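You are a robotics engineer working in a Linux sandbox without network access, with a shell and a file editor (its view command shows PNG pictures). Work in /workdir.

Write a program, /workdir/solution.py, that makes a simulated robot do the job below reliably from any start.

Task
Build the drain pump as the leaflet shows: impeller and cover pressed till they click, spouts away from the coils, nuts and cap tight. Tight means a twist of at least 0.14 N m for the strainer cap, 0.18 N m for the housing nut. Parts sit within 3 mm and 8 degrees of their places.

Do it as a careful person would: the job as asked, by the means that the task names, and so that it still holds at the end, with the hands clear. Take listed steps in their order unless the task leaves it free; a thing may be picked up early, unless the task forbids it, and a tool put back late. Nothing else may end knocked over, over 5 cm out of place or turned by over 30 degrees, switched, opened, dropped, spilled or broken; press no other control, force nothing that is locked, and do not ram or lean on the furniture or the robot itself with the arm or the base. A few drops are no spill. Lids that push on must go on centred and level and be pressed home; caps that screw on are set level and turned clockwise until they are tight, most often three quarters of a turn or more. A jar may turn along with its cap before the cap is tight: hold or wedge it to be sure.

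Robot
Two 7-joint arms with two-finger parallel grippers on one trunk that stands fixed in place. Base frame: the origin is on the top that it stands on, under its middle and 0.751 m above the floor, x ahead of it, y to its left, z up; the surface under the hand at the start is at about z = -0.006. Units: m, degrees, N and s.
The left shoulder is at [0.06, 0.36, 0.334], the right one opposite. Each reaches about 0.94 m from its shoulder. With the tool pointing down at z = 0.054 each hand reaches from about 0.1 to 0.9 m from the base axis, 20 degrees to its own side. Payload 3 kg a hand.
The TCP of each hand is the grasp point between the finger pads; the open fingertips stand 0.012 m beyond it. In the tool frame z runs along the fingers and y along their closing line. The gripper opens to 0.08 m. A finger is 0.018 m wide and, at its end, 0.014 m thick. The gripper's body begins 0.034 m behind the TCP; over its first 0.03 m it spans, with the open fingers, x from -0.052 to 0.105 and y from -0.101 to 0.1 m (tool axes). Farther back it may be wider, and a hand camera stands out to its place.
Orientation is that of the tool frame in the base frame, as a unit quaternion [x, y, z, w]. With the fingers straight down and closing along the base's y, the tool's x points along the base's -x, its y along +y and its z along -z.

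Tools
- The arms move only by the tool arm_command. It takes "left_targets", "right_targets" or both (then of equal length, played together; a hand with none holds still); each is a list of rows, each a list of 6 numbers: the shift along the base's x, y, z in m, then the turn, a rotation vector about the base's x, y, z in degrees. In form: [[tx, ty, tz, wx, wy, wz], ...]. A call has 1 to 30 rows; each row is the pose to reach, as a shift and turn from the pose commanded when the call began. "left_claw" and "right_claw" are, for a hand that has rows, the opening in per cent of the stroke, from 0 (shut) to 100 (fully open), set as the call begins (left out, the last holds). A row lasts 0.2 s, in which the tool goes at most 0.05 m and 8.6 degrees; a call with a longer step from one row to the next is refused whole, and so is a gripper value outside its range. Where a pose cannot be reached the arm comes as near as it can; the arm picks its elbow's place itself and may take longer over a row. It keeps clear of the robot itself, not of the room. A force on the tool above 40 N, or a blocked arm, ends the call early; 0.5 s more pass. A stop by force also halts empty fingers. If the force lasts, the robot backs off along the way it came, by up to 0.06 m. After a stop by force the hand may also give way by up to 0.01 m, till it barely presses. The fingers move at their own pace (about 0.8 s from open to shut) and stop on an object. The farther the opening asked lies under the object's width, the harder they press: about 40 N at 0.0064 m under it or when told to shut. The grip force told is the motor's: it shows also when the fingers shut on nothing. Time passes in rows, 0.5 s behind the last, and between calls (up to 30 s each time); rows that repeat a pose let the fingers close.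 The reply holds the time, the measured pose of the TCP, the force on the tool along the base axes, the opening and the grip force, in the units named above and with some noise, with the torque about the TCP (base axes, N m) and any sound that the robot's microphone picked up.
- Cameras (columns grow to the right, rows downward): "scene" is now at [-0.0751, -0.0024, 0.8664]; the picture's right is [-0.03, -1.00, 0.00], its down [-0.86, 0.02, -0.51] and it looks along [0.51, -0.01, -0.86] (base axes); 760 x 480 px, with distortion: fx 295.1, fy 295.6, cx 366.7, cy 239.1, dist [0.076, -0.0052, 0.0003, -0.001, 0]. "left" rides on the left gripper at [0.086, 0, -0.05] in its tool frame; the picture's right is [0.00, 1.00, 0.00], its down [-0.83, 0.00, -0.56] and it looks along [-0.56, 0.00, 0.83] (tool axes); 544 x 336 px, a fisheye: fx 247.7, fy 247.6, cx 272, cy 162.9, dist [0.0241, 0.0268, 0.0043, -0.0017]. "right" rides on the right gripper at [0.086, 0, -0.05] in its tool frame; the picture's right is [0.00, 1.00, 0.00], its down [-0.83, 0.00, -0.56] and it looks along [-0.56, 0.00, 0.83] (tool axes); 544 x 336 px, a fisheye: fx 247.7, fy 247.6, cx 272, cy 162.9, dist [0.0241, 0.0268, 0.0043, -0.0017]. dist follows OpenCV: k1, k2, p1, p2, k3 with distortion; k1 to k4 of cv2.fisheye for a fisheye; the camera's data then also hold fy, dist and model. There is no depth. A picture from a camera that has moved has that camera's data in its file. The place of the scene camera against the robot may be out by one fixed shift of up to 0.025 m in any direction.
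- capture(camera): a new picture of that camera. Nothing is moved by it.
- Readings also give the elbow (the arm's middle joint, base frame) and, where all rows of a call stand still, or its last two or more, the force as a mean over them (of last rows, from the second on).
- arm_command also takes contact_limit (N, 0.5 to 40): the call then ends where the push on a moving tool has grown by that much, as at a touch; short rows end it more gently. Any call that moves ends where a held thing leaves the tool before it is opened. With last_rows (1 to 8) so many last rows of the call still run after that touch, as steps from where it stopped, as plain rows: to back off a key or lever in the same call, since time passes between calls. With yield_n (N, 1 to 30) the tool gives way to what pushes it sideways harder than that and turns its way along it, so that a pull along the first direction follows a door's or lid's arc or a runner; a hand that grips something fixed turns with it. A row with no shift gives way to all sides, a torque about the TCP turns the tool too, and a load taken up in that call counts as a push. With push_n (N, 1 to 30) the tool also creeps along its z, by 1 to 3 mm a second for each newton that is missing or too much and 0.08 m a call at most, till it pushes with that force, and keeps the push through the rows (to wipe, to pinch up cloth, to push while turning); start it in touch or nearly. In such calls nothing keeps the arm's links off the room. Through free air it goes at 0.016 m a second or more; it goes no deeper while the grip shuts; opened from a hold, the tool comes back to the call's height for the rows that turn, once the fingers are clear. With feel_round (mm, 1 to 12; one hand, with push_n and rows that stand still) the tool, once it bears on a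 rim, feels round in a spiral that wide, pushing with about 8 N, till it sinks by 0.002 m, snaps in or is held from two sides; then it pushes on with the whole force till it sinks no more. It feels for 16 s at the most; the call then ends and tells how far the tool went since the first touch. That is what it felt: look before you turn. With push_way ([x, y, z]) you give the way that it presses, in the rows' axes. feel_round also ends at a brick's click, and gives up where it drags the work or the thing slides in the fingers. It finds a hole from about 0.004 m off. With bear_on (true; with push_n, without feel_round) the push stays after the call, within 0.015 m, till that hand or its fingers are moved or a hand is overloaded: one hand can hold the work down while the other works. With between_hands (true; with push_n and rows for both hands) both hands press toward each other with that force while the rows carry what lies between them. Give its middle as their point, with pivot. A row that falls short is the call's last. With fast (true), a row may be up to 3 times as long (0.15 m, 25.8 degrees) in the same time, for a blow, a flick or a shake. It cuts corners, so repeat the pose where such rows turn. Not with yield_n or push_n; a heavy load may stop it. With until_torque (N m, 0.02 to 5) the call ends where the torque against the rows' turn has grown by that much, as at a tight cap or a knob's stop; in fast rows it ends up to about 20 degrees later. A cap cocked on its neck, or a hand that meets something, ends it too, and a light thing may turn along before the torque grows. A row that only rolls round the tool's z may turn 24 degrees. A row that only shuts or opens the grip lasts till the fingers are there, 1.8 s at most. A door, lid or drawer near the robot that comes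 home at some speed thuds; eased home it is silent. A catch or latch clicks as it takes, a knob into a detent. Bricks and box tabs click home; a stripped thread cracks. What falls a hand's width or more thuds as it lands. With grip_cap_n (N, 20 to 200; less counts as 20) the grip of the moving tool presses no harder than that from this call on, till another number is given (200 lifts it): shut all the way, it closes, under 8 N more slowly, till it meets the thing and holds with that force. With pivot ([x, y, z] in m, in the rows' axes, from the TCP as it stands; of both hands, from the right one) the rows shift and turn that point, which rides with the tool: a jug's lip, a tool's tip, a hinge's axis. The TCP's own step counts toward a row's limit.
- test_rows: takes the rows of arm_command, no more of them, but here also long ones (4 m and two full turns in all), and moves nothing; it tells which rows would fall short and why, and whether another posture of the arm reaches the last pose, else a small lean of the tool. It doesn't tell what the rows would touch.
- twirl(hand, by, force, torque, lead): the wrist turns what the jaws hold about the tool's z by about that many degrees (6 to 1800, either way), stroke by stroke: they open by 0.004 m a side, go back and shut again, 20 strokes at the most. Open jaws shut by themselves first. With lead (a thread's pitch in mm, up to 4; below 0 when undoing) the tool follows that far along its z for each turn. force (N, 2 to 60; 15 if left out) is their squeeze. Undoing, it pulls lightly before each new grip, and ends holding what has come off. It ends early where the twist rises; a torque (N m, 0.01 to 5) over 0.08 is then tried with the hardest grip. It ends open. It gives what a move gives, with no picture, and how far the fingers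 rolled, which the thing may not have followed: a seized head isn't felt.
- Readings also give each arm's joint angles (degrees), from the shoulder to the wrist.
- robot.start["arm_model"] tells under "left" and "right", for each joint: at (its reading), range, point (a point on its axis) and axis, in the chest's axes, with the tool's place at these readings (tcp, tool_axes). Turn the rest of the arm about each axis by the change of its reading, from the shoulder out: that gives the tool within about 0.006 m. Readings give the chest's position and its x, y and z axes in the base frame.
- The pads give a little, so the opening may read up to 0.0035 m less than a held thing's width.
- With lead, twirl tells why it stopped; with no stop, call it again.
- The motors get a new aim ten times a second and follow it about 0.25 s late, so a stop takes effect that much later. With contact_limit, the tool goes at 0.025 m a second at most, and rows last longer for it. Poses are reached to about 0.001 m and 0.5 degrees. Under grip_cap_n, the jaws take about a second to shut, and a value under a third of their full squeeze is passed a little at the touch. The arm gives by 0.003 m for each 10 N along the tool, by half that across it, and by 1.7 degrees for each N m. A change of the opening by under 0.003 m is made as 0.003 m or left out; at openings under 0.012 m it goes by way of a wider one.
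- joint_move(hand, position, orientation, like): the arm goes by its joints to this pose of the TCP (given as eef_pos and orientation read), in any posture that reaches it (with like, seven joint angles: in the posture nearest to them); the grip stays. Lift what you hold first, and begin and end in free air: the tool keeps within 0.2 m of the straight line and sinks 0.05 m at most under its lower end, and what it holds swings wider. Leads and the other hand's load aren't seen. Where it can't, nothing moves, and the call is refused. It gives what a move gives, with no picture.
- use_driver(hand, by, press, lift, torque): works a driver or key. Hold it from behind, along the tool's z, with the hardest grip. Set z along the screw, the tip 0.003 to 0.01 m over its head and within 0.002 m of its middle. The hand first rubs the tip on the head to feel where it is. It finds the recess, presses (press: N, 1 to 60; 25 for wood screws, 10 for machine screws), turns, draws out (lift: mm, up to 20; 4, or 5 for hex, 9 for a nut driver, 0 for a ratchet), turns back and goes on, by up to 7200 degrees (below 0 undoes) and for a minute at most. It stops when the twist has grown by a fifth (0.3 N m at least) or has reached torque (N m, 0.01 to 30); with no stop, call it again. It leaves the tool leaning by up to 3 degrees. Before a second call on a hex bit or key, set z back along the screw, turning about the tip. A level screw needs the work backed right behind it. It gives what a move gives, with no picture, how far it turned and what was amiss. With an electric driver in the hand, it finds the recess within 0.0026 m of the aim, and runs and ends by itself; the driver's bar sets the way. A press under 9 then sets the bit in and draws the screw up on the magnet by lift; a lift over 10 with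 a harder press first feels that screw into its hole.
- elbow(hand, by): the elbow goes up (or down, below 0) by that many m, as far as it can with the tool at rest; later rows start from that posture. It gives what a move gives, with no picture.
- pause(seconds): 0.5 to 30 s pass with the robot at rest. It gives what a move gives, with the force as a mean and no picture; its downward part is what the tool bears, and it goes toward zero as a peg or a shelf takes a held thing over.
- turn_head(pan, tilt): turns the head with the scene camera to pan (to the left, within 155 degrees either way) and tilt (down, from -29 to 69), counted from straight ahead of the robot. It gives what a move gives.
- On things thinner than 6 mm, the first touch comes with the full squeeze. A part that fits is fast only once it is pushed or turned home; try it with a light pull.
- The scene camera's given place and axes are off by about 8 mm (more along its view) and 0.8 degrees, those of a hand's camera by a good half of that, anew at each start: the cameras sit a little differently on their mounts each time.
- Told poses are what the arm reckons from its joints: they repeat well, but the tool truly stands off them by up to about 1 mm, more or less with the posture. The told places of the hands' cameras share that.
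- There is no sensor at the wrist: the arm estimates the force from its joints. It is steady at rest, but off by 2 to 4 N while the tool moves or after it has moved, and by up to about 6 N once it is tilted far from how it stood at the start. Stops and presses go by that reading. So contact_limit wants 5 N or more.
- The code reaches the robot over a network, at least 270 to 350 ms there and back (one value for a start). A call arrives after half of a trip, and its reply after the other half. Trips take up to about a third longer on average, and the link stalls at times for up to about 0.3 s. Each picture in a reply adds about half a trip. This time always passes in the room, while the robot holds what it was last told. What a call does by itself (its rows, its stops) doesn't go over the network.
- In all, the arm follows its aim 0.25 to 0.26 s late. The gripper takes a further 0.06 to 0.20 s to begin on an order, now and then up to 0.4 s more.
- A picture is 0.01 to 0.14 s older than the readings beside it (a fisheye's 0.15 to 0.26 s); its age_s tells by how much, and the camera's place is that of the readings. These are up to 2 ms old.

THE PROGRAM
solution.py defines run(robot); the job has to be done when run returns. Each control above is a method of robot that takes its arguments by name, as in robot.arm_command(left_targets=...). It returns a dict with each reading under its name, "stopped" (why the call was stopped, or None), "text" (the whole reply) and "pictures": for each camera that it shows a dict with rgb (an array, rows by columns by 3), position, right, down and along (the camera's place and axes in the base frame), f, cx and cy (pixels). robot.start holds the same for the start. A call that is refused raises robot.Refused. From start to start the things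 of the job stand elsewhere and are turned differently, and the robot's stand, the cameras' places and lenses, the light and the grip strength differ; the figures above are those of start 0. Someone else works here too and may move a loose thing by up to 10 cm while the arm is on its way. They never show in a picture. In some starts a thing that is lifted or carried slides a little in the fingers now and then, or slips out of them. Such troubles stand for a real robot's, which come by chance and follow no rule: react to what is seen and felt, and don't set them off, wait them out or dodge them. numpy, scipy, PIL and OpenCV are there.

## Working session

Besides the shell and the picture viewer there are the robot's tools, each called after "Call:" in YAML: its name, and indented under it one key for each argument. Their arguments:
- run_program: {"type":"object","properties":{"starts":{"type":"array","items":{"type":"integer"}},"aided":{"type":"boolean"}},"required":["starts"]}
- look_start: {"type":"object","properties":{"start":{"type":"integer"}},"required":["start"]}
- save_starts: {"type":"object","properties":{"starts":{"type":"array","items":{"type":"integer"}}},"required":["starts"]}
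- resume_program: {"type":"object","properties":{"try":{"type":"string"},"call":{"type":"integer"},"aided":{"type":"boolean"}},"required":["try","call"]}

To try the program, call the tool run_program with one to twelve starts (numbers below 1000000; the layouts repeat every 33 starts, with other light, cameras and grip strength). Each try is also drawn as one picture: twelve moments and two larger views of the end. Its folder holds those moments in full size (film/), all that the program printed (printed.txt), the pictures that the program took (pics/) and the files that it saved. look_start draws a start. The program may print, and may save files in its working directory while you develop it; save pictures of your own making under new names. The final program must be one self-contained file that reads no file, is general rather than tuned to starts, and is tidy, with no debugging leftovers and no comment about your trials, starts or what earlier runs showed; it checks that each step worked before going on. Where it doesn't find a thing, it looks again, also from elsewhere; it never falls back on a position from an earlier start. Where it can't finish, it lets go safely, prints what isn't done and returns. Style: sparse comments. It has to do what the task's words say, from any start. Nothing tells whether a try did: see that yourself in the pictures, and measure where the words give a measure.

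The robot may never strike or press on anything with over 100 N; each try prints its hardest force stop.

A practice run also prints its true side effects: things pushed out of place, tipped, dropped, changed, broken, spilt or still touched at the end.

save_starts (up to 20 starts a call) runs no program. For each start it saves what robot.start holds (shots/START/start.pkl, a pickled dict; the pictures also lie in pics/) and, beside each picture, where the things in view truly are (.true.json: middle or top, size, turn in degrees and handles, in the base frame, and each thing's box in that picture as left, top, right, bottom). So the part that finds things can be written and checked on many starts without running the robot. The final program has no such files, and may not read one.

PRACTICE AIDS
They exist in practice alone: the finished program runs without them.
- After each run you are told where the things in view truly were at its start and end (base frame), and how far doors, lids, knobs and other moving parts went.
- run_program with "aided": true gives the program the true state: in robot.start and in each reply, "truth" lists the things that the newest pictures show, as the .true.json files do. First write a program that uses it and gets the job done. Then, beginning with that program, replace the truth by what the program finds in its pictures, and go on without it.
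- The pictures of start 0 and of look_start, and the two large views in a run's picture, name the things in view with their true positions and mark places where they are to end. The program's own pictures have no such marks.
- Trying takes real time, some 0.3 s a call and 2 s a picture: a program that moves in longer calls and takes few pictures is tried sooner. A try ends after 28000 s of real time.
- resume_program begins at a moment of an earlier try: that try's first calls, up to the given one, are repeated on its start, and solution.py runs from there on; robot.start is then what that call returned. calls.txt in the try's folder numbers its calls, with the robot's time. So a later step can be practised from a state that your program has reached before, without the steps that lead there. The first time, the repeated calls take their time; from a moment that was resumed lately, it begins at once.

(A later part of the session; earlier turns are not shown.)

```bash
cd /workdir; cat src/i_scout.py src/j_plan.py
```

```text
# ---------------------------------------------------------------- keeping track of things

COPPER = (-0.7, 0.8, 0.06)
SURE, LIKELY, SEEN = 0.6, 0.45, 0.36


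class Scout:
    """Finds the things on the table and measures where they are."""

    def __init__(self, cell):
        self.cell, self.mosaic = cell, None

    def explore(self):
        cell = self.cell
        for arm in cell.arms:
            arm.glide(shift(z=max(0.35 - arm.pose[2, 3], 0)) @ arm.pose)
        for arm in sorted(cell.arms, key=lambda arm: arm.posture[0]):
            arm.travel(PARKED)
        for offset in (0, 15, -12):
            views = self.survey(offset)
            self.find_leaflet(views)
            if self.find_pump(views) and all(self.calibrate(arm, views) for arm in self.by_readiness()):
                cell.table = cell.pump.pose[2, 3]
                self.take_stock(views)
                cell.headroom = 0
                return
        raise Trouble("the motor was not found")

    def by_readiness(self):
        return sorted(self.cell.arms, key=lambda arm: arm.parked)

    def survey(self, offset):
        return [view for arm in self.by_readiness() for view in arm.survey(offset)]

    def find_leaflet(self, views):
        mosaic = Mosaic(views, self.cell.table + 6 * MM)
        rise = np.clip(np.gradient(mosaic.tone[..., 0], axis=0), -0.05, 0.05) * (mosaic.points[..., 0] > 0.3)
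        for pose in mosaic.oblongs(rise, np.array([0.004, 0.21]), 0.03, np.arange(-25, 26), 1):
            self.cell.leaflet = Thing(LEAFLET, pose)

    def find_pump(self, views):
        cell, pump = self.cell, self.cell.pump
        others, attitudes = cell.things([pump]), [turn(Z, a) for a in range(0, 360, 6)]
        for spot in Mosaic(views, cell.table + 0.04, others).spots(COPPER, 0.04, 6):
            merit, pose = identify(best_views(views, spot, 1), pump.shape, attitudes, np.r_[spot[:2], cell.table],
                                   shifts(0.04), others)
            if merit > LIKELY:
                pump.pose = placed(turn(Z, heading(pose[:3, 0])), pose[:3, 3])
                return True
        return False

    def calibrate(self, arm, views):
        """Measures, on the motor, where a camera truly sits on its hand."""
        pump, camera = self.cell.pump, arm.camera
        middle, others = apply(pump.pose, MOTOR.middle), self.cell.things([pump])
        views = best_views([view for view in views if view.camera is camera], middle, 4)
        views += arm.look_round(middle, 0.21, 6, turning=1)
        for search in (20, 5):
            mount, pose = camera.mount, pump.pose

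            def scenery(x):
                camera.mount, pump.pose = stepped(mount, x[:6] * POSE_UNITS), stepped(pose, x[6:] * POSE_UNITS)
                return [(view, MOTOR, pump.pose, others) for view in views]

            sights = adjust(scenery, (6, 6, 6, 0.5, 0.5, 0.5, 5, 5, 5, 0.01, 0.01, 3), search)[1]
        if support(sights) < LIKELY:
            camera.mount = camera.told
        return support(sights) >= LIKELY

    def take_stock(self, views):
        """Finds the boards and all loose parts anew."""
        cell = self.cell
        cell.boards = []
        for part in cell.loose:
            part.pose = None
        self.mosaic = Mosaic(views, cell.table + BOARD_HEIGHT, cell.things())
        wood = np.clip(self.mosaic.tone[..., 1], 0, 0.3) * self.mosaic.top
        for pose in self.mosaic.oblongs(wood, HOUSING_BOARD.high[:2], 0.02, np.arange(-90, 90, 3), 2):
            pose[2, 3], near = cell.table, best_views(views, pose[:3, 3], 4)
            merit, pose, shape = best((*refine(near, shape, pose @ turn(Z, a), FLAT_ON_TABLE, cell.things()), shape)
                                      for shape, a in ((HOUSING_BOARD, 0), (ROTOR_BOARD, 0), (ROTOR_BOARD, 180)))
            cell.boards.append(Thing(shape, pose))
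        for part in sorted(cell.loose, key=lambda part: -part.radius / 40 - 3 * abs(part.tone[1])):
            part.pose = next(self.candidates(part, views), None)

    def candidates(self, part, views):
        """Poses at which the views seem to show a part: the clear ones first."""
        cell, doubtful = self.cell, []
        others = cell.things([part])
        mosaic = Mosaic(views, cell.table + 4 * MM + min(part.shape.middle[2], 0.016), others)
        for spot in mosaic.spots(part.tone, part.radius * MM, 12):
            moves = shifts(0.008 + part.shape.reach / 4)
            found = self.recognise(part, best_views(views, spot, 3), np.r_[spot[:2], cell.table], moves, SURE)
            if found[0] > SURE:
                yield found[1]
            elif found[0] > SEEN:
                doubtful.append(found)
        yield from (pose for _, pose in sorted(doubtful, key=lambda found: -found[0])[:3])

    def recognise(self, part, views, spot, moves, enough):
        found = 0, None
        for attitudes in part.attitudes():
            if views and found[0] < enough:
                merit, pose = identify(views, part.shape, attitudes, spot, moves, self.cell.things([part]))
                found = best([found, (merit - 0.02 * (tilt(pose) > 45), pose)])
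        return found

    def look_at(self, point, distance, count, side=None):
        """Views of a point, if need be from a given side, by the arm that is best placed for it."""
        def awkwardness(arm):
            return abs(norm((point - arm.chain.shoulder)[:2]) - 0.4) + 0.3 * arm.parked

        views = []
        for arm in sorted(self.cell.arms, key=awkwardness):
            if len(views) < min(count, 2):
                views += arm.look_round(point, distance, count, side=side)
        return views

    def inspect(self, part, pose):
        """Looks closely at where a part should be; if it is there, measures its pose."""
        part.pose, middle = pose, apply(pose, part.shape.middle)
        foot = max(apply(pose, part.shape.points)[:, 2].min() - BOARD_HEIGHT, self.cell.table)
        views = self.look_at(middle, 0.15 + 0.6 * part.shape.reach, 3)
        merit, pose = self.recognise(part, views, np.r_[middle[:2], foot], shifts(0.012), 0.7)
        part.pose = None
        if merit > LIKELY:
            part.pose = pose
            part.pose = self.settled(part, self.hollow_down(pose, views) if part.shape is COVER else pose)
        return part.pose is not None

    def hollow_down(self, pose, views):
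        """The cover's pose, rolled so that its foot is the one long face that is open."""
        about = shift(*COVER.middle)
        rolls = sorted((pose @ about @ turn(X, a) @ inverse(about) for a in range(0, 360, 90)), key=tilt)
        inner = np.mgrid[-5:6:2, -2:3:2, :1].reshape(3, -1).T * MM
        frame = np.mgrid[-11:12:22, -4:5:2, :1].reshape(3, -1).T * MM
        for roll in rolls[:0:-1]:
            def frontal(view):
                return unit(roll[:3, 3] - view.pose[:3, 3]) @ roll[:3, 2]

            if max(map(frontal, views)) < SIDE_ON:
                views = views + self.look_at(roll[:3, 3], 0.17, 1, side=-roll[:3, 2])
            view = max(views, key=frontal)
            seen = refine([view], COVER, roll, (1, 1, 1, 0.01, 0.01, 0.01), search=3)[1]
            within, around = (sample(view.image, view.pixels(apply(seen, points))).mean() for points in (inner, frame))
            if frontal(view) > 0.3 and within < 0.8 * around:
                return roll
        return rolls[0]

    def settled(self, part, pose):
        """A measured pose, levelled if the part stands on even ground, and freed of a round part's spin."""
        middle, axis = apply(pose, part.shape.middle), pose[:3, 2]
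        if not part.topples and axis[2] < 0:
            axis = -axis
        if angle(axis, Z) < (2 if self.level_under(part.shape, pose) is None else 7):
            axis = Z
        if part.period:
            pose = swing(pose[:3, 2], axis) @ pose
        else:
            pose = turn(Z, heading(axis)) @ turn(Y, angle(axis, Z))
        return placed(pose, middle) @ shift(*-part.shape.middle)

    def level_under(self, shape, pose, margin=0.0):
        """The height of the ground under a shape, or None if an edge runs under it."""
        points = apply(pose, shape.points)
        for flat, place in self.cell.things():
            if is_flat(flat.corners[0]):
                local = apply(inverse(place), points)
                outside = np.maximum(local - flat.high, flat.low - local)[:, :2].max(1)
                if outside.min() < margin:
                    return apply(place, flat.corners[0])[:, 2].max() if outside.max() < -margin else None
        return self.cell.table

    def locate(self, part):
        """Measures a part where it was last seen, or else looks round there, or else all over the table."""
        last = part.pose
        if last is not None:
            if self.inspect(part, last):
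                return
            views = self.look_at(np.r_[last[:2, 3], self.cell.table], 0.33, 3)
            if any(self.inspect(part, pose) for pose in self.candidates(part, views)):
                return
        for offset in (8, -8):
            views = self.survey(offset)
            self.track_pump(best_views(views, self.cell.pump.pose[:3, 3], 3))
            self.take_stock(views)
            rivals = {other: other.pose for other in self.cell.loose if other.radius < 20 and other is not part}
            for other in rivals:
                other.pose = None
            poses = [part.pose] * (part.pose is not None) + list(self.candidates(part, views))
            for other, pose in rivals.items():
                other.pose = pose
            if any(self.inspect(part, pose) for pose in poses):
                return
        raise Trouble("it was not found")

    def track_pump(self, views):
        """Measures the pump in some views, and searches for it if it is not where it was."""
        cell, pump = self.cell, self.cell.pump
        for _ in range(3):
            merit, pose = refine(views, pump.shape, pump.pose, FLAT_ON_TABLE, cell.things([pump]), 8)
            if merit > SEEN:
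                pump.pose = pose
                return
            if self.find_pump(self.look_at(pump.pose[:3, 3], 0.38, 3)) or self.find_pump(self.survey(0)):
                pump.pose[2, 3] = cell.table
            views = self.look_at(apply(pump.pose, pump.shape.middle), 0.24, 2)
        raise Trouble("the pump was not found")


# ---------------------------------------------------------------- planning

APPROACH, HOVER = 0.045, 0.032
OPEN_BY, RELEASE_BY = 14 * MM, 9 * MM
EASY, AWKWARD = 7.5, 14
CHANGE_ARMS = 1.2


@dataclasses.dataclass
class Goal:
    """A pose at which a part is let go, and the height from which it is lowered."""

    pose: np.ndarray
    rise: float = APPROACH
    leeway: float = 0

    def eased(self, shape, grasp):
        """The goal, tipped within its leeway so that a hand with this grasp leans less."""
        down = (self.pose @ grasp)[:3, 2]
        tip = turn(unit(np.cross(down, -Z)), np.clip(angle(down, -Z) - 26, 0, self.leeway))
        pose = placed(tip @ self.pose, self.pose[:3, 3])
        sunk = (shape.points @ self.pose[2, :3]).min() - (shape.points @ pose[2, :3]).min()
        return Goal(shift(z=sunk) @ pose, self.rise)


@dataclasses.dataclass
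class Pick:
    cost: float
    arm: Arm = None
    grasp: np.ndarray = None
    width: float = 0.0
    posture: np.ndarray = None


@dataclasses.dataclass
class Load:
    part: Part
    pose: np.ndarray
    width: float
    seen: np.ndarray = None


def cheapest(options):
    return min(options, key=lambda option: option[0], default=(np.inf, None, None))


class Planner:
    """Chooses arms and grasps for one part, with all other things where they are now."""

    def __init__(self, scout, part):
        self.scout, self.cell, self.part, self.known = scout, scout.cell, part, {}

    def access(self, arm, pose, away, gap, ignore):
        key = arm.side, gap, len(ignore), (np.r_[pose.ravel(), away].round(4) + 0).tobytes()
            self.known[key] = arm.access(pose, away, gap, ignore)

    def seats(self):
        part, taken = self.part, [other.place for other in self.cell.fitted if other.shape is self.part.shape]
        return [Goal(self.cell.pump.pose @ seat, (part.entry - part.release) * MM + HOVER)
                for place in part.places if place not in taken for seat in part.seats(place, part.release)]

    def standing(self, spot):
        return [Goal(shift(*spot) @ turn(Z, yaw), leeway=self.part.rights)
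                for yaw in range(0, 360, 30 if self.part.keyed else 15)]

    def lying(self, spot):
        poses = [turn(Z, yaw) @ turn(Y, 90) @ turn(Z, spin)
                 for yaw in range(0, 360, 45) for spin in ((90, 270) if self.part.keyed else (0,))]
        return [Goal(placed(pose, spot - Z * (self.part.shape.points @ pose[2, :3]).min())) for pose in poses]

    def delivery(self, arm, grasp, width, goals, start):
        """The cost, first posture and goal of the best way to lower the part with a grasp, from a posture."""
        options = []
        for goal in goals:
            goal = goal.eased(self.part.shape, grasp) if goal.leeway else goal
            tool = goal.pose @ grasp
            if tool[2, 2] < -0.25:
                cost, posture = self.access(arm, tool, goal.rise * Z, width + RELEASE_BY, [self.part])
                if posture is not None:
                    options.append((cost + np.abs(posture - start)[1:] @ JOINT_SWEEP[1:] / 200, posture, goal))
        return cheapest(options)

    def transfer(self, pose, goals, limit=np.inf, any_way=False):
        """The best pick of the part at a pose by which one arm can take it to one of the goals."""
        pick, grasps = Pick(limit), self.part.grasps(pose)
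        ignore = [] if pose is self.part.pose else [self.part]
        arms = [arm for arm in self.scout.by_readiness()
                if any(norm((goal.pose[:3, 3] - arm.chain.shoulder)[:2]) < 0.9 for goal in goals)]
        for (cost, grasp, width), arm in itertools.product(grasps, arms):
            if cost + 1.7 > pick.cost or pick.arm and any_way:
                break
            tool = pose @ grasp
            for way in (Z, unit(Z - tool[:3, 2])):
                reaching, posture = self.access(arm, tool, APPROACH * way, width + OPEN_BY, ignore)
                if posture is not None or tool[2, 2] < -0.9:
                    break
            cost += reaching + 0.4 * arm.parked
            if cost + 0.7 < pick.cost:
                cost += self.delivery(arm, grasp, width, goals, posture)[0]
                if cost < pick.cost:
                    pick = Pick(cost, arm, grasp, width, posture)
        return pick

    def clearings(self, count):
        """Even, free spots on the table, those with most room and in easy reach of both arms first."""
        cell, mosaic, shape = self.cell, self.scout.mosaic, self.part.shape
        points = mosaic.points[::6, ::6][(mosaic.seen & (mosaic.mean(mosaic.top, 0.09) > 0.99))[::6, ::6]]
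        points = points[norm(points - cell.pump.pose[:3, 3]) < 0.45]
        radius = max(norm(shape.points[:, :2]).max(), shape.high[2] / 2)
        upright = np.concatenate(outlines(cell.things([self.part]), flat=False))
        room = cdist(points[:, :2], upright[upright[:, 2] < 0.2, :2]).min(1) - radius
        stretch = np.max([np.abs(norm((points - arm.chain.shoulder)[:, :2]) - 0.48) for arm in cell.arms], axis=0)
        merit = np.minimum(room, 0.07) - 0.4 * np.maximum(stretch, 0.1)
        disc, spots = Shape(Drum(radius / MM, 0, 1)), []
        for k in np.argsort(-merit):
            if len(spots) < count and room[k] > 0.015 and all(norm(spot - points[k]) > 0.06 for spot in spots):
                level = self.scout.level_under(disc, shift(*points[k]), 5 * MM)
                spots += [] if level is None else [np.r_[points[k, :2], level]]
        return spots

    def next_move(self):
        """A pick and its goals: none if one grasp takes it to the pump, else poses from which it is taken better."""
        part, seats = self.part, self.seats()
        direct = self.transfer(part.pose, seats, AWKWARD + 6)
        if direct.cost < EASY:
            return direct, None
        spots = self.clearings(5)
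        stages = [(self.standing(spot), seats, min(direct.cost - 2, EASY)) for spot in spots]
        if not direct.arm and tilt(part.pose) > 45:
            stages += [(self.lying(spot), self.standing(spot), AWKWARD) for spot in spots]
        for goals, onward, limit in stages:
            if part.keyed or onward is not seats:
                goals = [goal for goal in goals if self.transfer(goal.pose, onward, limit, any_way=True).arm]
            elif not self.transfer(goals[0].pose, onward, limit, any_way=True).arm:
                continue
            pick = self.transfer(part.pose, goals, direct.cost)
            if pick.arm:
                return pick, goals
        if direct.arm:
            return direct, None
        raise Trouble("no arm can take it")

    def push(self, point, gap, along=None):
        """The arm, first posture and tool pose that bring the fingertips down on a point.

        With along, the fingers stand on both sides of the point on about that line.
        """
        found = np.inf, None, None, None
        yaws = range(0, 360, 15) if along is None else (90, 270, 70, 110, 250, 290)
        zero = heading(self.cell.pump.pose[:3, 0] if along is None else along)
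        for lean, arm in itertools.product((0, 12, -12, 20, -20, 28, -28, 40), self.cell.arms):
            cost = (lean / 20) ** 2 + CHANGE_ARMS * arm.parked
            for yaw in yaws if cost + 1 < found[0] else ():
                pose = shift(*point) @ hand_pose(zero + yaw, lean)
                pose = pose @ shift(np.sign(lean) * PAD_HALF * MM, 0, -PAD_TIP * MM)
                effort, posture = arm.access(shift(z=2 * MM) @ pose, APPROACH * Z, gap, [self.part])
                askew = 0 if along is None else abs(yaw % 180 - 90) / 40
                found = cheapest([found, (cost + effort + askew, arm, posture, pose)])
        if found[1] is None:
            raise Trouble("no arm can get at it")
        return found[1:]

    def stroke(self, point, gap):
        """The arm, first posture and angle of the longest clockwise stroke about an upright axis through a point."""
        cell, options = self.cell, []
        outward = (point - cell.pump.pose[:3, 3])[:2]
        beside_neck = norm(outward) > 0.03
        yaws = heading(outward) + np.arange(35, -36, -5) if beside_neck else np.arange(480, 0, -10)
        poses = [shift(*point) @ hand_pose(yaw) for yaw in yaws]
        free = cell.arms[0].hand_room(poses, gap, ignore=[self.part, cell.pump]) > 3 * MM
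        for arm, k in itertools.product(cell.arms, np.flatnonzero(free[:-3])):
            postures, sense = arm.chain.postures(poses[k]), arm.chain.signs[6]
            end = arm.chain.high[6] if sense > 0 else arm.chain.low[6]
            clear = min(yaws[k] - yaws[k + np.r_[free[k:], False].argmin() - 1], 120)
            angles = np.minimum(np.abs(end - postures[:, 6]) - 10, clear)
            costs = arm.strain(postures) + CHANGE_ARMS * arm.parked + 250 / np.maximum(angles, 1)
            options += [(costs[i], arm, postures[i], angles[i]) for i in np.argsort(costs)[:9:4] if costs[i] < 20]
        for _, arm, posture, stroke in sorted(options, key=lambda option: option[0]):
            swept = posture + np.outer(np.linspace(0, stroke * arm.chain.signs[6], 7), np.eye(7)[6])
            track = arm.chain.follow(posture, [shift(z=z) @ arm.chain.tool(posture) for z in (0.015, 0.03)])
            if track is not None and arm.link_room(np.r_[swept, track]).min() > 0:
                return arm, track[-1], stroke
        raise Trouble("no arm can turn it")
```

```bash
cd /workdir; cat src/k_fit.py; cat dev/wrap.py; cat dev/build.sh dev/lg.py dev/replay.py dev/ed.py
```

```text
# ---------------------------------------------------------------- assembling

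TOUCH = 6
DOWN = [0, 0, -1]
IN_HAND = (2, 0.5, 2, 0.7, 3, 0.7)


class Fitter:
    """Puts the parts on the motor, one after the other."""

    def __init__(self, robot):
        self.cell = Cell(robot)
        self.scout = Scout(self.cell)

    def install(self, part):
        cell, placed_once = self.cell, False
        for _ in range(8):
            try:
                if not (placed_once and self.rests(part)):
                    snaps, placed_once = cell.snaps, False
                    arm = self.fetch(part)
                    self.insert(arm, part)
                    placed_once = True
                    if not self.rests(part):
                        raise Trouble("it does not sit in its place")
                self.fasten(part, snaps)
                break
            except Trouble as trouble:
                print(f"{part.name}: {trouble}")
                self.recover()
        else:
            raise Trouble(f"the {part.name} could not be fitted")
        yaw = 0 if part.keyed else heading((inverse(cell.pump.pose) @ part.pose)[:3, 0])
        cell.pump.shape = cell.pump.shape.joined(part.shape, part.seats(part.place, part.home)[0] @ turn(Z, yaw))
        cell.loose.remove(part)
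        cell.fitted.append(part)

    def fetch(self, part):
        """Returns an arm that holds the part in a way fit for the pump."""
        for _ in range(4):
            self.scout.locate(part)
            pick, goals = Planner(self.scout, part).next_move()
            self.take(part, pick)
            if goals is None:
                return pick.arm
            self.set_down(pick.arm, goals)
        raise Trouble("it could not be brought into reach")

    def take(self, part, pick):
        arm, others = pick.arm, self.cell.things([part])
        arm.grip(pick.width + OPEN_BY, grip_cap_n=200)
        arm.travel(pick.posture)
        above = arm.pose
        merit, pose = refine([arm.look()], part.shape, part.pose, (2, 2, 0.01, 0.01, 0.01, 0.01), others, 4)
        if merit < SEEN or norm(difference(pose, part.pose)[:3]) > 3 * MM:
            raise Trouble("it is no longer where it was")
        if arm.glide(pose @ pick.grasp, 0.005, contact_limit=TOUCH + 2)["stopped"]:
            raise Trouble("the hand met something on its way to it")
        arm.grip(0)
        held = inverse(pick.grasp)
        held[[0, 2], 3] = (inverse(arm.pose) @ pose)[[0, 2], 3]
        merit, seen = refine([view := arm.look()], part.shape, view.tool @ held, (1, 1, 1, 1, 1, 1), others, 3)
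        if abs(arm.gap - pick.width) > 4.5 * MM or merit < SEEN:
            raise Trouble("the fingers did not close on it properly")
        arm.load, part.pose = Load(part, held, pick.width), None
        arm.load.seen = self.see_load(arm, view, held, 3)[1]
        if arm.glide(above, 0.01)["stopped"]:
            raise Trouble("lifting it was stopped")

    def see_load(self, arm, view, held, search):
        shape, others = arm.load.part.shape, self.cell.things()
        step, sights = adjust(lambda x: [(view, shape, view.tool @ stepped(held, x * POSE_UNITS), others)],
                              IN_HAND, search)
        return support(sights), stepped(held, step * POSE_UNITS)

    def check_load(self, arm, view):
        """Follows a part that has slid in the fingers."""
        load = arm.load
        merit, seen = best(self.see_load(arm, view, turn(Y, lean) @ load.seen, search)
                           for lean, search in ((0, 0), (0, 14), (-8, 14), (8, 14)))
        if merit < SEEN:
            raise Trouble("it does not sit in the fingers as it did")
        points = load.part.shape.points
        if norm(view.pixels(apply(view.tool @ seen, points)) - view.pixels(apply(view.tool @ load.seen, points))).mean() > 1:
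            load.pose, load.seen = seen @ inverse(load.seen) @ load.pose, seen

    def hover(self, arm, goals, over_pump):
        """Brings the load above the best of the goals, which are asked for anew as things are seen to have moved."""
        load = arm.load
        for _ in range(4):
            _, posture, goal = Planner(self.scout, load.part).delivery(arm, inverse(load.pose), load.width, goals())
            if posture is None:
                raise Trouble("its place is out of reach with this grasp")
            arm.travel(posture)
            view, before = arm.look(), self.cell.pump.pose
            self.check_load(arm, view)
            if over_pump:
                self.scout.track_pump([view])
            tool = self.cell.pump.pose @ inverse(before) @ goal[0] @ inverse(load.pose)
            error = difference(arm.pose, shift(z=goal[1]) @ tool)
            if norm(error[:3]) < 5 * MM and norm(error[3:]) < 4:
                return tool
        raise Trouble("it could not be lined up")

    def let_go(self, arm, rise):
        part = arm.load.part
        part.pose, opening, arm.load = arm.pose @ arm.load.pose, arm.load.width + RELEASE_BY, None
        arm.grip(opening)
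        arm.glide(shift(z=rise) @ arm.pose, 0.01)

    def set_down(self, arm, goals):
        tool = self.hover(arm, lambda: goals, False)
        arm.glide(shift(z=-MM) @ tool, 0.005, contact_limit=TOUCH)
        self.let_go(arm, APPROACH)

    def insert(self, arm, part):
        tool = self.hover(arm, Planner(self.scout, part).seats, True)
        foot = (inverse(self.cell.pump.pose) @ tool @ arm.load.pose)[:2, 3] / MM
        part.place = min(part.places, key=lambda place: norm(foot - place))
        depth = (part.entry - part.release) * MM
        for above in (0.012, 0.004):
            if arm.glide(shift(z=depth + above) @ tool, 0.005, contact_limit=TOUCH)["stopped"]:
                raise Trouble("it was stopped above its place")
        arm.glide(tool, 0.004, contact_limit=TOUCH)
        for _ in range(3):
            if arm.pose[2, 3] < tool[2, 3] + 2.5 * MM or not arm.holds():
                break
            arm.rows(np.zeros((2, 6)), push_n=TOUCH, push_way=DOWN, feel_round=3)
            arm.glide(shift(z=min(tool[2, 3] - arm.pose[2, 3], 0)) @ arm.pose, 0.004, contact_limit=TOUCH)
        if arm.pose[2, 3] > tool[2, 3] + depth / 2:
            raise Trouble("it did not go into its place")
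        self.let_go(arm, depth + HOVER)

    def height_off(self, part, arm=None):
        """Looks at the part on the pump: how far it is above its home in mm, or None if it is not there."""
        cell, seat = self.cell, part.seats(part.place, part.home)[0]
        part.pose = cell.pump.pose @ seat
        top = apply(part.pose, part.shape.high * Z)
        views = (arm.look_round if arm else self.scout.look_at)(top, 0.17, 2)
        self.scout.track_pump(views)
        part.pose, others = cell.pump.pose @ seat, cell.things([part])
        moves = shifts(2 * MM, np.arange(-2, 12) * MM)
        spins = [0] if part.keyed else range(0, part.period or 1, 10)
        pose = best(sweep(views, part.shape, part.pose @ turn(Z, spin), moves, others) for spin in spins)[1]
        merit, pose = refine(views, part.shape, pose, (2, 2, 2, 3, 3, 3), others)
        off = (apply(pose, part.shape.middle) - apply(part.pose, part.shape.middle)) / MM
        if merit < SEEN:
            return None
        part.pose = pose
        return off[2] if norm(off[:2]) < 4 and tilt(pose) < 12 else None

    def rests(self, part):
        return self.height_off(part) is not None

    def fasten(self, part, snaps):
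        """Presses or screws the part home, and checks that it is."""
        cell = self.cell
        height = (inverse(cell.pump.pose) @ part.pose)[2, 3] / MM - part.home
        if part.twist:
            self.screw(part)
        elif part.clicks:
            self.press(part, (15, 23, 30), snaps)
        elif part.shape is SEAL:
            self.press(part, (10,), avoid=self.press(part, (10,)))
        elif height > 1.5:
            self.press(part, (10,))
        else:
            return
        height = self.height_off(part)
        if height is None or height > 2 or part.clicks and cell.snaps == snaps:
            raise Trouble("it is not home")

    def press(self, part, forces, snaps=None, avoid=None):
        """Presses on the part's top, harder and harder till it clicks; returns the fingers' closing line."""
        cell = self.cell
        top = apply(cell.pump.pose, np.r_[part.place, part.home] * MM + part.shape.high * Z)
        arm, posture, pose = Planner(self.scout, part).push(top, part.push_gap * MM, avoid)
        arm.grip(part.push_gap * MM)
        arm.travel(posture)
        above = arm.pose
        arm.glide(shift(z=0.014) @ pose, 0.005, contact_limit=TOUCH)
        arm.glide(pose, 0.004, contact_limit=TOUCH)
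        if arm.pose[2, 3] > pose[2, 3] + 0.012:
            raise Trouble("the fingers met something above it")
        for force in forces:
            arm.rows(np.zeros((8, 6)), push_n=force, push_way=DOWN)
            if cell.snaps != snaps:
                break
        arm.glide(above, 0.01)
        return pose[:3, 1]

    def screw(self, part):
        """Turns the part clockwise, stroke by stroke, till it has twice withstood the twist asked for."""
        cell, opening = self.cell, part.grips[0][1] * MM + RELEASE_BY
        point = np.r_[part.place, part.home + 27] * MM
        arm = Planner(self.scout, part).stroke(apply(cell.pump.pose, point), opening)[0]
        if arm.parked:
            self.height_off(part, arm)
        arm, posture, stroke = Planner(self.scout, part).stroke(apply(cell.pump.pose, point), opening)
        arm.grip(opening)
        arm.travel(posture)
        above = arm.pose
        start = placed(above, apply(cell.pump.pose, point))
        for height in (0.008, 0):
            if arm.glide(shift(z=height) @ start, 0.005, contact_limit=TOUCH)["stopped"]:
                raise Trouble("the fingers did not get round it")
        held = 0
        for _ in range(int(360 * (9 / part.pitch + 1) / stroke)):
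            turning = min(stroke, 20) if held else stroke
            shares = np.linspace(0, 1, int(turning / (7 if held else 12)) + 2)
            step = np.array([0, 0, -part.pitch * MM * turning / 360, 0, 0, -turning])
            arm.rows(np.outer(shares, step), 0, until_torque=0.45)
            if arm.gap < opening - 0.015:
                raise Trouble("it is not between the fingers")
            twist = arm.reading("ft_torque")[2]
            arm.grip(opening)
            held = held + 1 if twist - arm.reading("ft_torque")[2] > part.twist + 0.02 else 0
            if held == 2:
                arm.glide(placed(arm.pose, above[:3, 3]), 0.01)
                return
            back = difference(arm.pose, start)
            arm.rows(np.outer(np.linspace(0, 1, int(norm(back[3:]) / 22) + 2)[1:], back))
        raise Trouble("it did not get tight")

    def recover(self):
        """Frees the hands after a step went wrong: what they still hold is set down on the table."""
        for arm in self.cell.arms:
            with contextlib.suppress(Trouble):
                if arm.load and not arm.holds():
                    part, pose = arm.load.part, arm.pose @ arm.load.pose
                    part.pose, arm.load = placed(pose, np.r_[pose[:2, 3], self.cell.table]), None
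                if not arm.load and arm.reading("gripper_force") > 5:
                    arm.grip(arm.gap + RELEASE_BY)
                arm.back_off()
                if arm.load:
                    self.unload(arm)

    def unload(self, arm):
        load, planner = arm.load, Planner(self.scout, arm.load.part)
        for goals in itertools.islice(planner.clearings(), 12):
            if planner.delivery(arm, inverse(load.pose), load.width, goals)[1] is not None:
                return self.set_down(arm, goals)


def run(robot):
    fitter = Fitter(robot)
    cell = fitter.cell
    try:
        fitter.scout.explore()
        for part in list(cell.loose):
            fitter.install(part)
    except Trouble as trouble:
        print(f"Stopped: {trouble}. Not done: {', '.join(part.name for part in cell.loose)}.")
    for arm in cell.arms:
        with contextlib.suppress(Trouble):
            arm.travel(PARKED)
# ---- dev only
import pickle, time, types, traceback, sys, os
np.set_printoptions(precision=2, suppress=True, linewidth=200)
KEY={'rotor':'magnet rotor','bearing':'brass bearing','impeller':'white impeller','seal':'red pump seal','housing':'pump housing','nut':'housing nut','strainer':'blue strainer','cap':'strainer cap','cover':'yellow terminal cover'}
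def true_pose(t):
    n = t['name']; T = shift(*t['centre']) @ turn(Z, t['yaw'] + (90 if 'board' in n or 'leaf' in n else 0)) @ shift(z=-t['size'][2] / 2)
    return T @ shift(y={'pump motor': .0125, 'pump housing': -.017}.get(n, 0))
D = types.SimpleNamespace(n=0, calls=[], truth={}, depth=0, log=None, cell=None, ck={}, t0=time.time())
def log(*a):
    print(f"{D.n:4d} {D.cell.readings['time']:6.0f}s", '  ' * D.depth, *a, file=D.log, flush=True)
def note_truth(r):
    for t in r.get('truth') or []:
        k = t['name']
        if 'nut' in k:
            same = [u for u in r['truth'] if u['name'] == k]; old = D.truth.get(k, [])
            keep = [o for o in old if all(norm(np.subtract(o['centre'], u['centre'])) > .003 for u in same)]
            D.truth[k] = (same + keep)[:4]
        else: D.truth[k] = [t]
def terr(part, pose):
    ts = D.truth.get(KEY[part.name.split()[-1]])
    if not ts or pose is None: return ''
    m = apply(pose, part.shape.middle); t = min(ts, key=lambda t: norm(m - t['centre']))
    if part.shape is HOUSING: m = apply(pose, [0, .017, .039])
    return f"err {(m - t['centre']) / MM} tilt {tilt(pose):.1f}/{t['tilt']} yaw {heading(pose[:3, 0]):.1f}/{t['yaw']}"
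def perr():
    ts = D.truth.get('pump motor')
    if not ts or D.cell.pump.pose is None: return ''
    return f"pump err {(difference(true_pose(ts[0]), D.cell.pump.pose) / POSE_UNITS)[[0, 1, 2, 5]]}"
def onpump(part):
    ts, m = D.truth.get(KEY[part.name.split()[-1]]), D.truth.get('pump motor')
    if not ts or not m: return ''
    M = true_pose(m[0]); t = min(ts, key=lambda t: norm(apply(M, np.r_[part.place, part.home] * MM) - t['centre']))
    c = apply(inverse(M), t['centre']) / MM - np.r_[part.place, part.shape.middle[2] / MM] - (0, 17 * (part.shape is HOUSING), 0)
    return f"TRUE on pump {c} home {part.home} tilt {t['tilt']} yaw {wrap(t['yaw'] - m[0]['yaw']):.1f}"
def state(F):
    c = F.cell; m = F.scout.mosaic
    return dict(n=D.n, table=c.table, headroom=c.headroom, pump=c.pump.pose, leaflet=(c.leaflet.shape is LEAFLET, c.leaflet.pose), boards=[(b.shape is ROTOR_BOARD, b.pose) for b in c.boards],
                loose={p.name: (p.pose, p.place) for p in c.loose}, fitted={p.name: (p.pose, p.place) for p in c.fitted}, mounts=[a.camera.mount for a in c.arms], snaps=c.snaps,
                loads=[a.load and (a.load.part.name, a.load.pose, a.load.width, a.load.seen) for a in c.arms], truth=dict(D.truth),
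                readings={k: v for k, v in c.readings.items() if k not in ('pictures', 'arm_model', 'truth', 'text')})
def restore(F, s, mosaic=None):
    c = F.cell; D.n = s['n']; D.truth = dict(s['truth']); c.table, c.headroom, c.pump.pose, c.snaps = s['table'], s['headroom'], s['pump'], s['snaps']; c.readings.update(s['readings'])
    c.leaflet = Thing(LEAFLET if s['leaflet'][0] else UNSEEN, s['leaflet'][1]); c.boards = [Thing(ROTOR_BOARD if r else HOUSING_BOARD, p) for r, p in s['boards']]
    parts = {p.name: p for p in c.loose}
    for p in list(c.loose):
        if p.name in s['fitted']:
            p.pose, p.place = s['fitted'][p.name]; c.pump.shape = c.pump.shape.joined(p.shape, p.seats(p.place, p.home)[0]); c.loose.remove(p); c.fitted.append(p)
        else: p.pose, p.place = s['loose'][p.name]
    for a, m, l in zip(c.arms, s['mounts'], s['loads']): a.camera.mount = m; a.load = l and Load(parts[l[0]], *l[1:])
    if mosaic:
        m = F.scout.mosaic = Mosaic.__new__(Mosaic); m.__dict__.update(mosaic)
    return parts
def traced(cls, name, after=None, before=None):
    if not hasattr(cls, name): return
    f = getattr(cls, name)
    def g(self, *a, **k):
        if before: log(name, before(self, *a))
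        D.depth += 1; t = time.time()
        try: r = f(self, *a, **k)
        except Trouble as e:
            D.depth -= 1; log(name, 'TROUBLE', e); raise
        D.depth -= 1
        if after: log(name, '->', after(self, r, *a), f'[{time.time() - t:.0f}]')
        return r
    setattr(cls, name, g)
def instrument():
    raw = Cell.call
    def call(self, control, **a):
        D.cell = self; D.n += 1
        try: r = raw(self, control, **a)
        except Trouble as e:
            D.calls.append((control, a, str(e), None)); log('REFUSED', str(e)[:200]); raise
        note_truth(r); keep = {k: v for k, v in r.items() if k != 'pictures'}
        if control == 'capture':
            p = dict(r['pictures'][a['camera']]); p['rgb'] = cv2.imencode('.png', p['rgb'])[1]; keep['pictures'] = {a['camera']: p}
        D.calls.append((control, a, keep, state(D.F) if control == 'capture' else None))
        heard = [l for l in r['text'].splitlines() if 'heard' in l or 'out of reach' in l or 'felt' in l]
        if control == 'arm_command':
            h = 'left' if 'left_targets' in a else 'right'; P = np.array(r[h + '_eef_pos'])
            if self.pump.pose is not None and norm((P - self.pump.pose[:3, 3])[:2]) < .09: P = apply(inverse(self.pump.pose), P)
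            o = {k: (round(v, 1) if isinstance(v, float) else v) for k, v in a.items() if 'targets' not in k and k != 'push_way'}
            log('.', h[0], len(a[h + '_targets']), np.array(a[h + '_targets'][-1]) / POSE_UNITS, o, 'at', P / MM, 'F', r[h + '_wrist_force'], 'Tz', r[h + '_ft_torque'][2], 'gap', r[h + '_finger_gap'], r[h + '_gripper_force'], r['stopped'] or '', *heard)
        elif r.get('stopped') or heard: log('.', control, r['stopped'], *heard)
        return r
    Cell.call = call
    traced(Scout, 'explore', lambda s, r: '\n' + '\n'.join(f'      {p.name} {"NONE" if p.pose is None else terr(p, p.pose)}' for p in s.cell.loose))
    traced(Scout, 'find_pump', lambda s, r, v: f'{r} {perr()}')
    traced(Scout, 'calibrate', lambda s, r, a, v: f'{a.side} {r} {difference(a.camera.told, a.camera.mount) / POSE_UNITS} {perr()}')
    traced(Scout, 'recognise', lambda s, r, p, v, *a: f'{p.name} {len(v)} {r[0]:.2f} {terr(p, r[1])}')
    traced(Scout, 'inspect', lambda s, r, p, *a: f'{r} {terr(p, p.pose)}')
    traced(Scout, 'track_pump', lambda s, r, v: f'{len(v)} {perr()}')
    traced(Scout, 'survey', None, lambda s, o: o)
    traced(Planner, 'next_move', lambda s, r: f'{r[0].arm.side} cost {r[0].cost:.1f} lean {180 - tilt(r[0].grasp):.0f} {"direct" if r[1] is None else "STAGED"}')
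    traced(Fitter, 'take', lambda s, r, p, k: terr(p, k.arm.pose @ k.arm.load.pose), lambda s, p, k: '')
    traced(Fitter, 'see_load', lambda s, r, arm, view, *a: f'{r[0]:.2f} {terr(arm.load.part, view.tool @ r[1])}')
    traced(Fitter, 'check_load', lambda s, r, arm, view: terr(arm.load.part, view.tool @ arm.load.pose))
    for n in ('insert', 'set_down', 'recover', 'press', 'screw', 'let_go', 'hover'): traced(Fitter, n, None, lambda *a: '')
    traced(Fitter, 'height_off', lambda s, r, p, *a: f'{r if r is None else round(r, 1)} {terr(p, p.pose)} {onpump(p)}')
    def ck(s, p):
        D.ck[p.name] = state(s); return '======== ' + p.name
    traced(Fitter, 'install', lambda s, r, p: f'DONE {p.name} {onpump(p)}', ck)
    g = globals(); rf = g['refine']
    def refine_(views, shape, *a, **k):
        r = rf(views, shape, *a, **k)
        if sys._getframe(1).f_code.co_name not in ('identify', '<genexpr>'): log('refine', sys._getframe(1).f_code.co_name, f'{r[0]:.2f}')
        return r
    g['refine'] = refine_
    init = Fitter.__init__
    def init_(self, robot):
        init(self, robot); D.F = self; D.cell = self.cell; D.start = dict(robot.start); note_truth(robot.start)
    Fitter.__init__ = init_
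def resumed(robot, path, name):
    d = pickle.load(open(f'/workdir/runs/{path}/rec.pkl', 'rb'))
    F = Fitter(types.SimpleNamespace(start=d['start'])); F.cell.robot = robot
    return F, restore(F, d['ck'][name], d['mosaic'])
main = run
def run(robot):
    watchdog(LIMIT); D.log = open('log.txt', 'w'); instrument()
    try: main(robot)
    except BaseException:
        traceback.print_exc(file=D.log); print(traceback.format_exc()[-400:])
    finally:
        signal.alarm(0); log('END', f'{time.time() - D.t0:.0f}'); m = D.F.scout.mosaic
        pickle.dump(dict(start=D.start, calls=D.calls, ck=D.ck, n0=D.n - len(D.calls), mosaic=m and dict(points=m.points.astype(np.float32), top=m.top, seen=m.seen)), open('rec.pkl', 'wb'))
LIMIT = 2400
#!/bin/sh
cd /workdir; cat src/*.py dev/dog.py "$@" > solution.py; python3 -m py_compile solution.py && wc -l solution.py
import sys, re, glob
# usage: lg.py run_start from to [mode]   mode: b brief, m moves
d = glob.glob(f'/workdir/runs/*{sys.argv[1].replace("_", "_start")}')[-1]; a, b = int(sys.argv[2]), int(sys.argv[3]); mode = sys.argv[4] if len(sys.argv) > 4 else 'b'
for l in open(d + '/log.txt'):
    m = re.match(r'\s*(\d+)\s+(\d+)s\s+(.*)', l)
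    if not m or not a <= int(m[1]) <= b: continue
    t = m[3].strip()
    if mode != 'v' and re.match(r'(see_load|refine|recognise|hover$|let_go$|take$|insert$|track_pump ->)', t): continue
    if mode == 'b' and re.match(r'\.|check_load|take ->|inspect -> True', t) and 'heard' not in t and 'limit' not in t.split('gap')[-1]: continue
    if mode == 'm' and t.startswith('.') and '{}' in t and not re.search(r'stopped|heard', t): continue
    t = re.sub(r"stopped in row (\d+) \(\w+ hand\): the force on the tool changed.*?(?=heard|$)", r'TOUCH\1 ', t)
    t = re.sub(r"stopped in row (\d+) \(\w+ hand\): the t(wist|orque).*?(?=heard|$)", r'TORQ\1 ', t)
    t = re.sub(r"(-?\d+\.\d)\d(?=[\s\]])", r'\1', t) if t.startswith('.') and 'torque' not in t else t
    t = re.sub(r"\s+", ' ', t).replace("'", '').replace('contact_limit', 'cl').replace('[ ', '[').replace('left_', '').replace('right_', '').replace(' ]', ']').replace(', ', ' ').replace('. ', ' ')
    print(m[1], re.sub(r' \[\d+\]$', '', t)[:210])
exec(open('/workdir/dev/load.py').read())
_w = open('/workdir/dev/wrap.py').read(); exec(_w[:_w.index('main = run')])
np.set_printoptions(precision=2, suppress=True, linewidth=200)
class Rec:
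    def __init__(s, name): s.d = rec(name); s.calls = s.d['calls']; s.n0 = s.d['n0'] * (s.d['n0'] > 1)
    def call(s, n): return s.calls[n - 1 - s.n0]
    def caps(s, a=0, b=9999): return [i + 1 + s.n0 for i, c in enumerate(s.calls) if c[0] == 'capture' and a <= i + 1 + s.n0 <= b]
    def at(s, n):
        s.F = Fitter(types.SimpleNamespace(start=s.d['start'])); s.c = D.cell = s.F.cell
        s.P = {k.split()[-1] + ('2' if 'second' in k else ''): p for k, p in restore(s.F, s.call(n)[3], s.d['mosaic']).items()}
        s.arm = s.c.arms[s.call(n)[1]['camera'] == 'right']
        return s
    def view(s, n):
        _, a, r, st = s.call(n); h = a['camera']; k = int(h == 'right'); p = dict(r['pictures'][h]); p['rgb'] = cv2.imdecode(p['rgb'], 1); l = st['loads'][k]
        return View(s.c.arms[k].camera, p, st['readings'][h + '_finger_gap'], l and Load(next(q for q in s.P.values() if q.name == l[0]), *l[1:]))
def sub(p, *pairs):
    s = open(p).read()
    for a, b in zip(pairs[::2], pairs[1::2]):
        assert s.count(a) == 1, (p, a[:60], s.count(a))
        s = s.replace(a, b)
    open(p, 'w').write(s)
def block(p, start, end, new):
    s = open(p).read(); assert s.count(start) == 1, (p, start, s.count(start))
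    i = s.index(start); j = s.index(end, i + 1) if end else len(s)
    open(p, 'w').write(s[:i] + new + s[j:])
```

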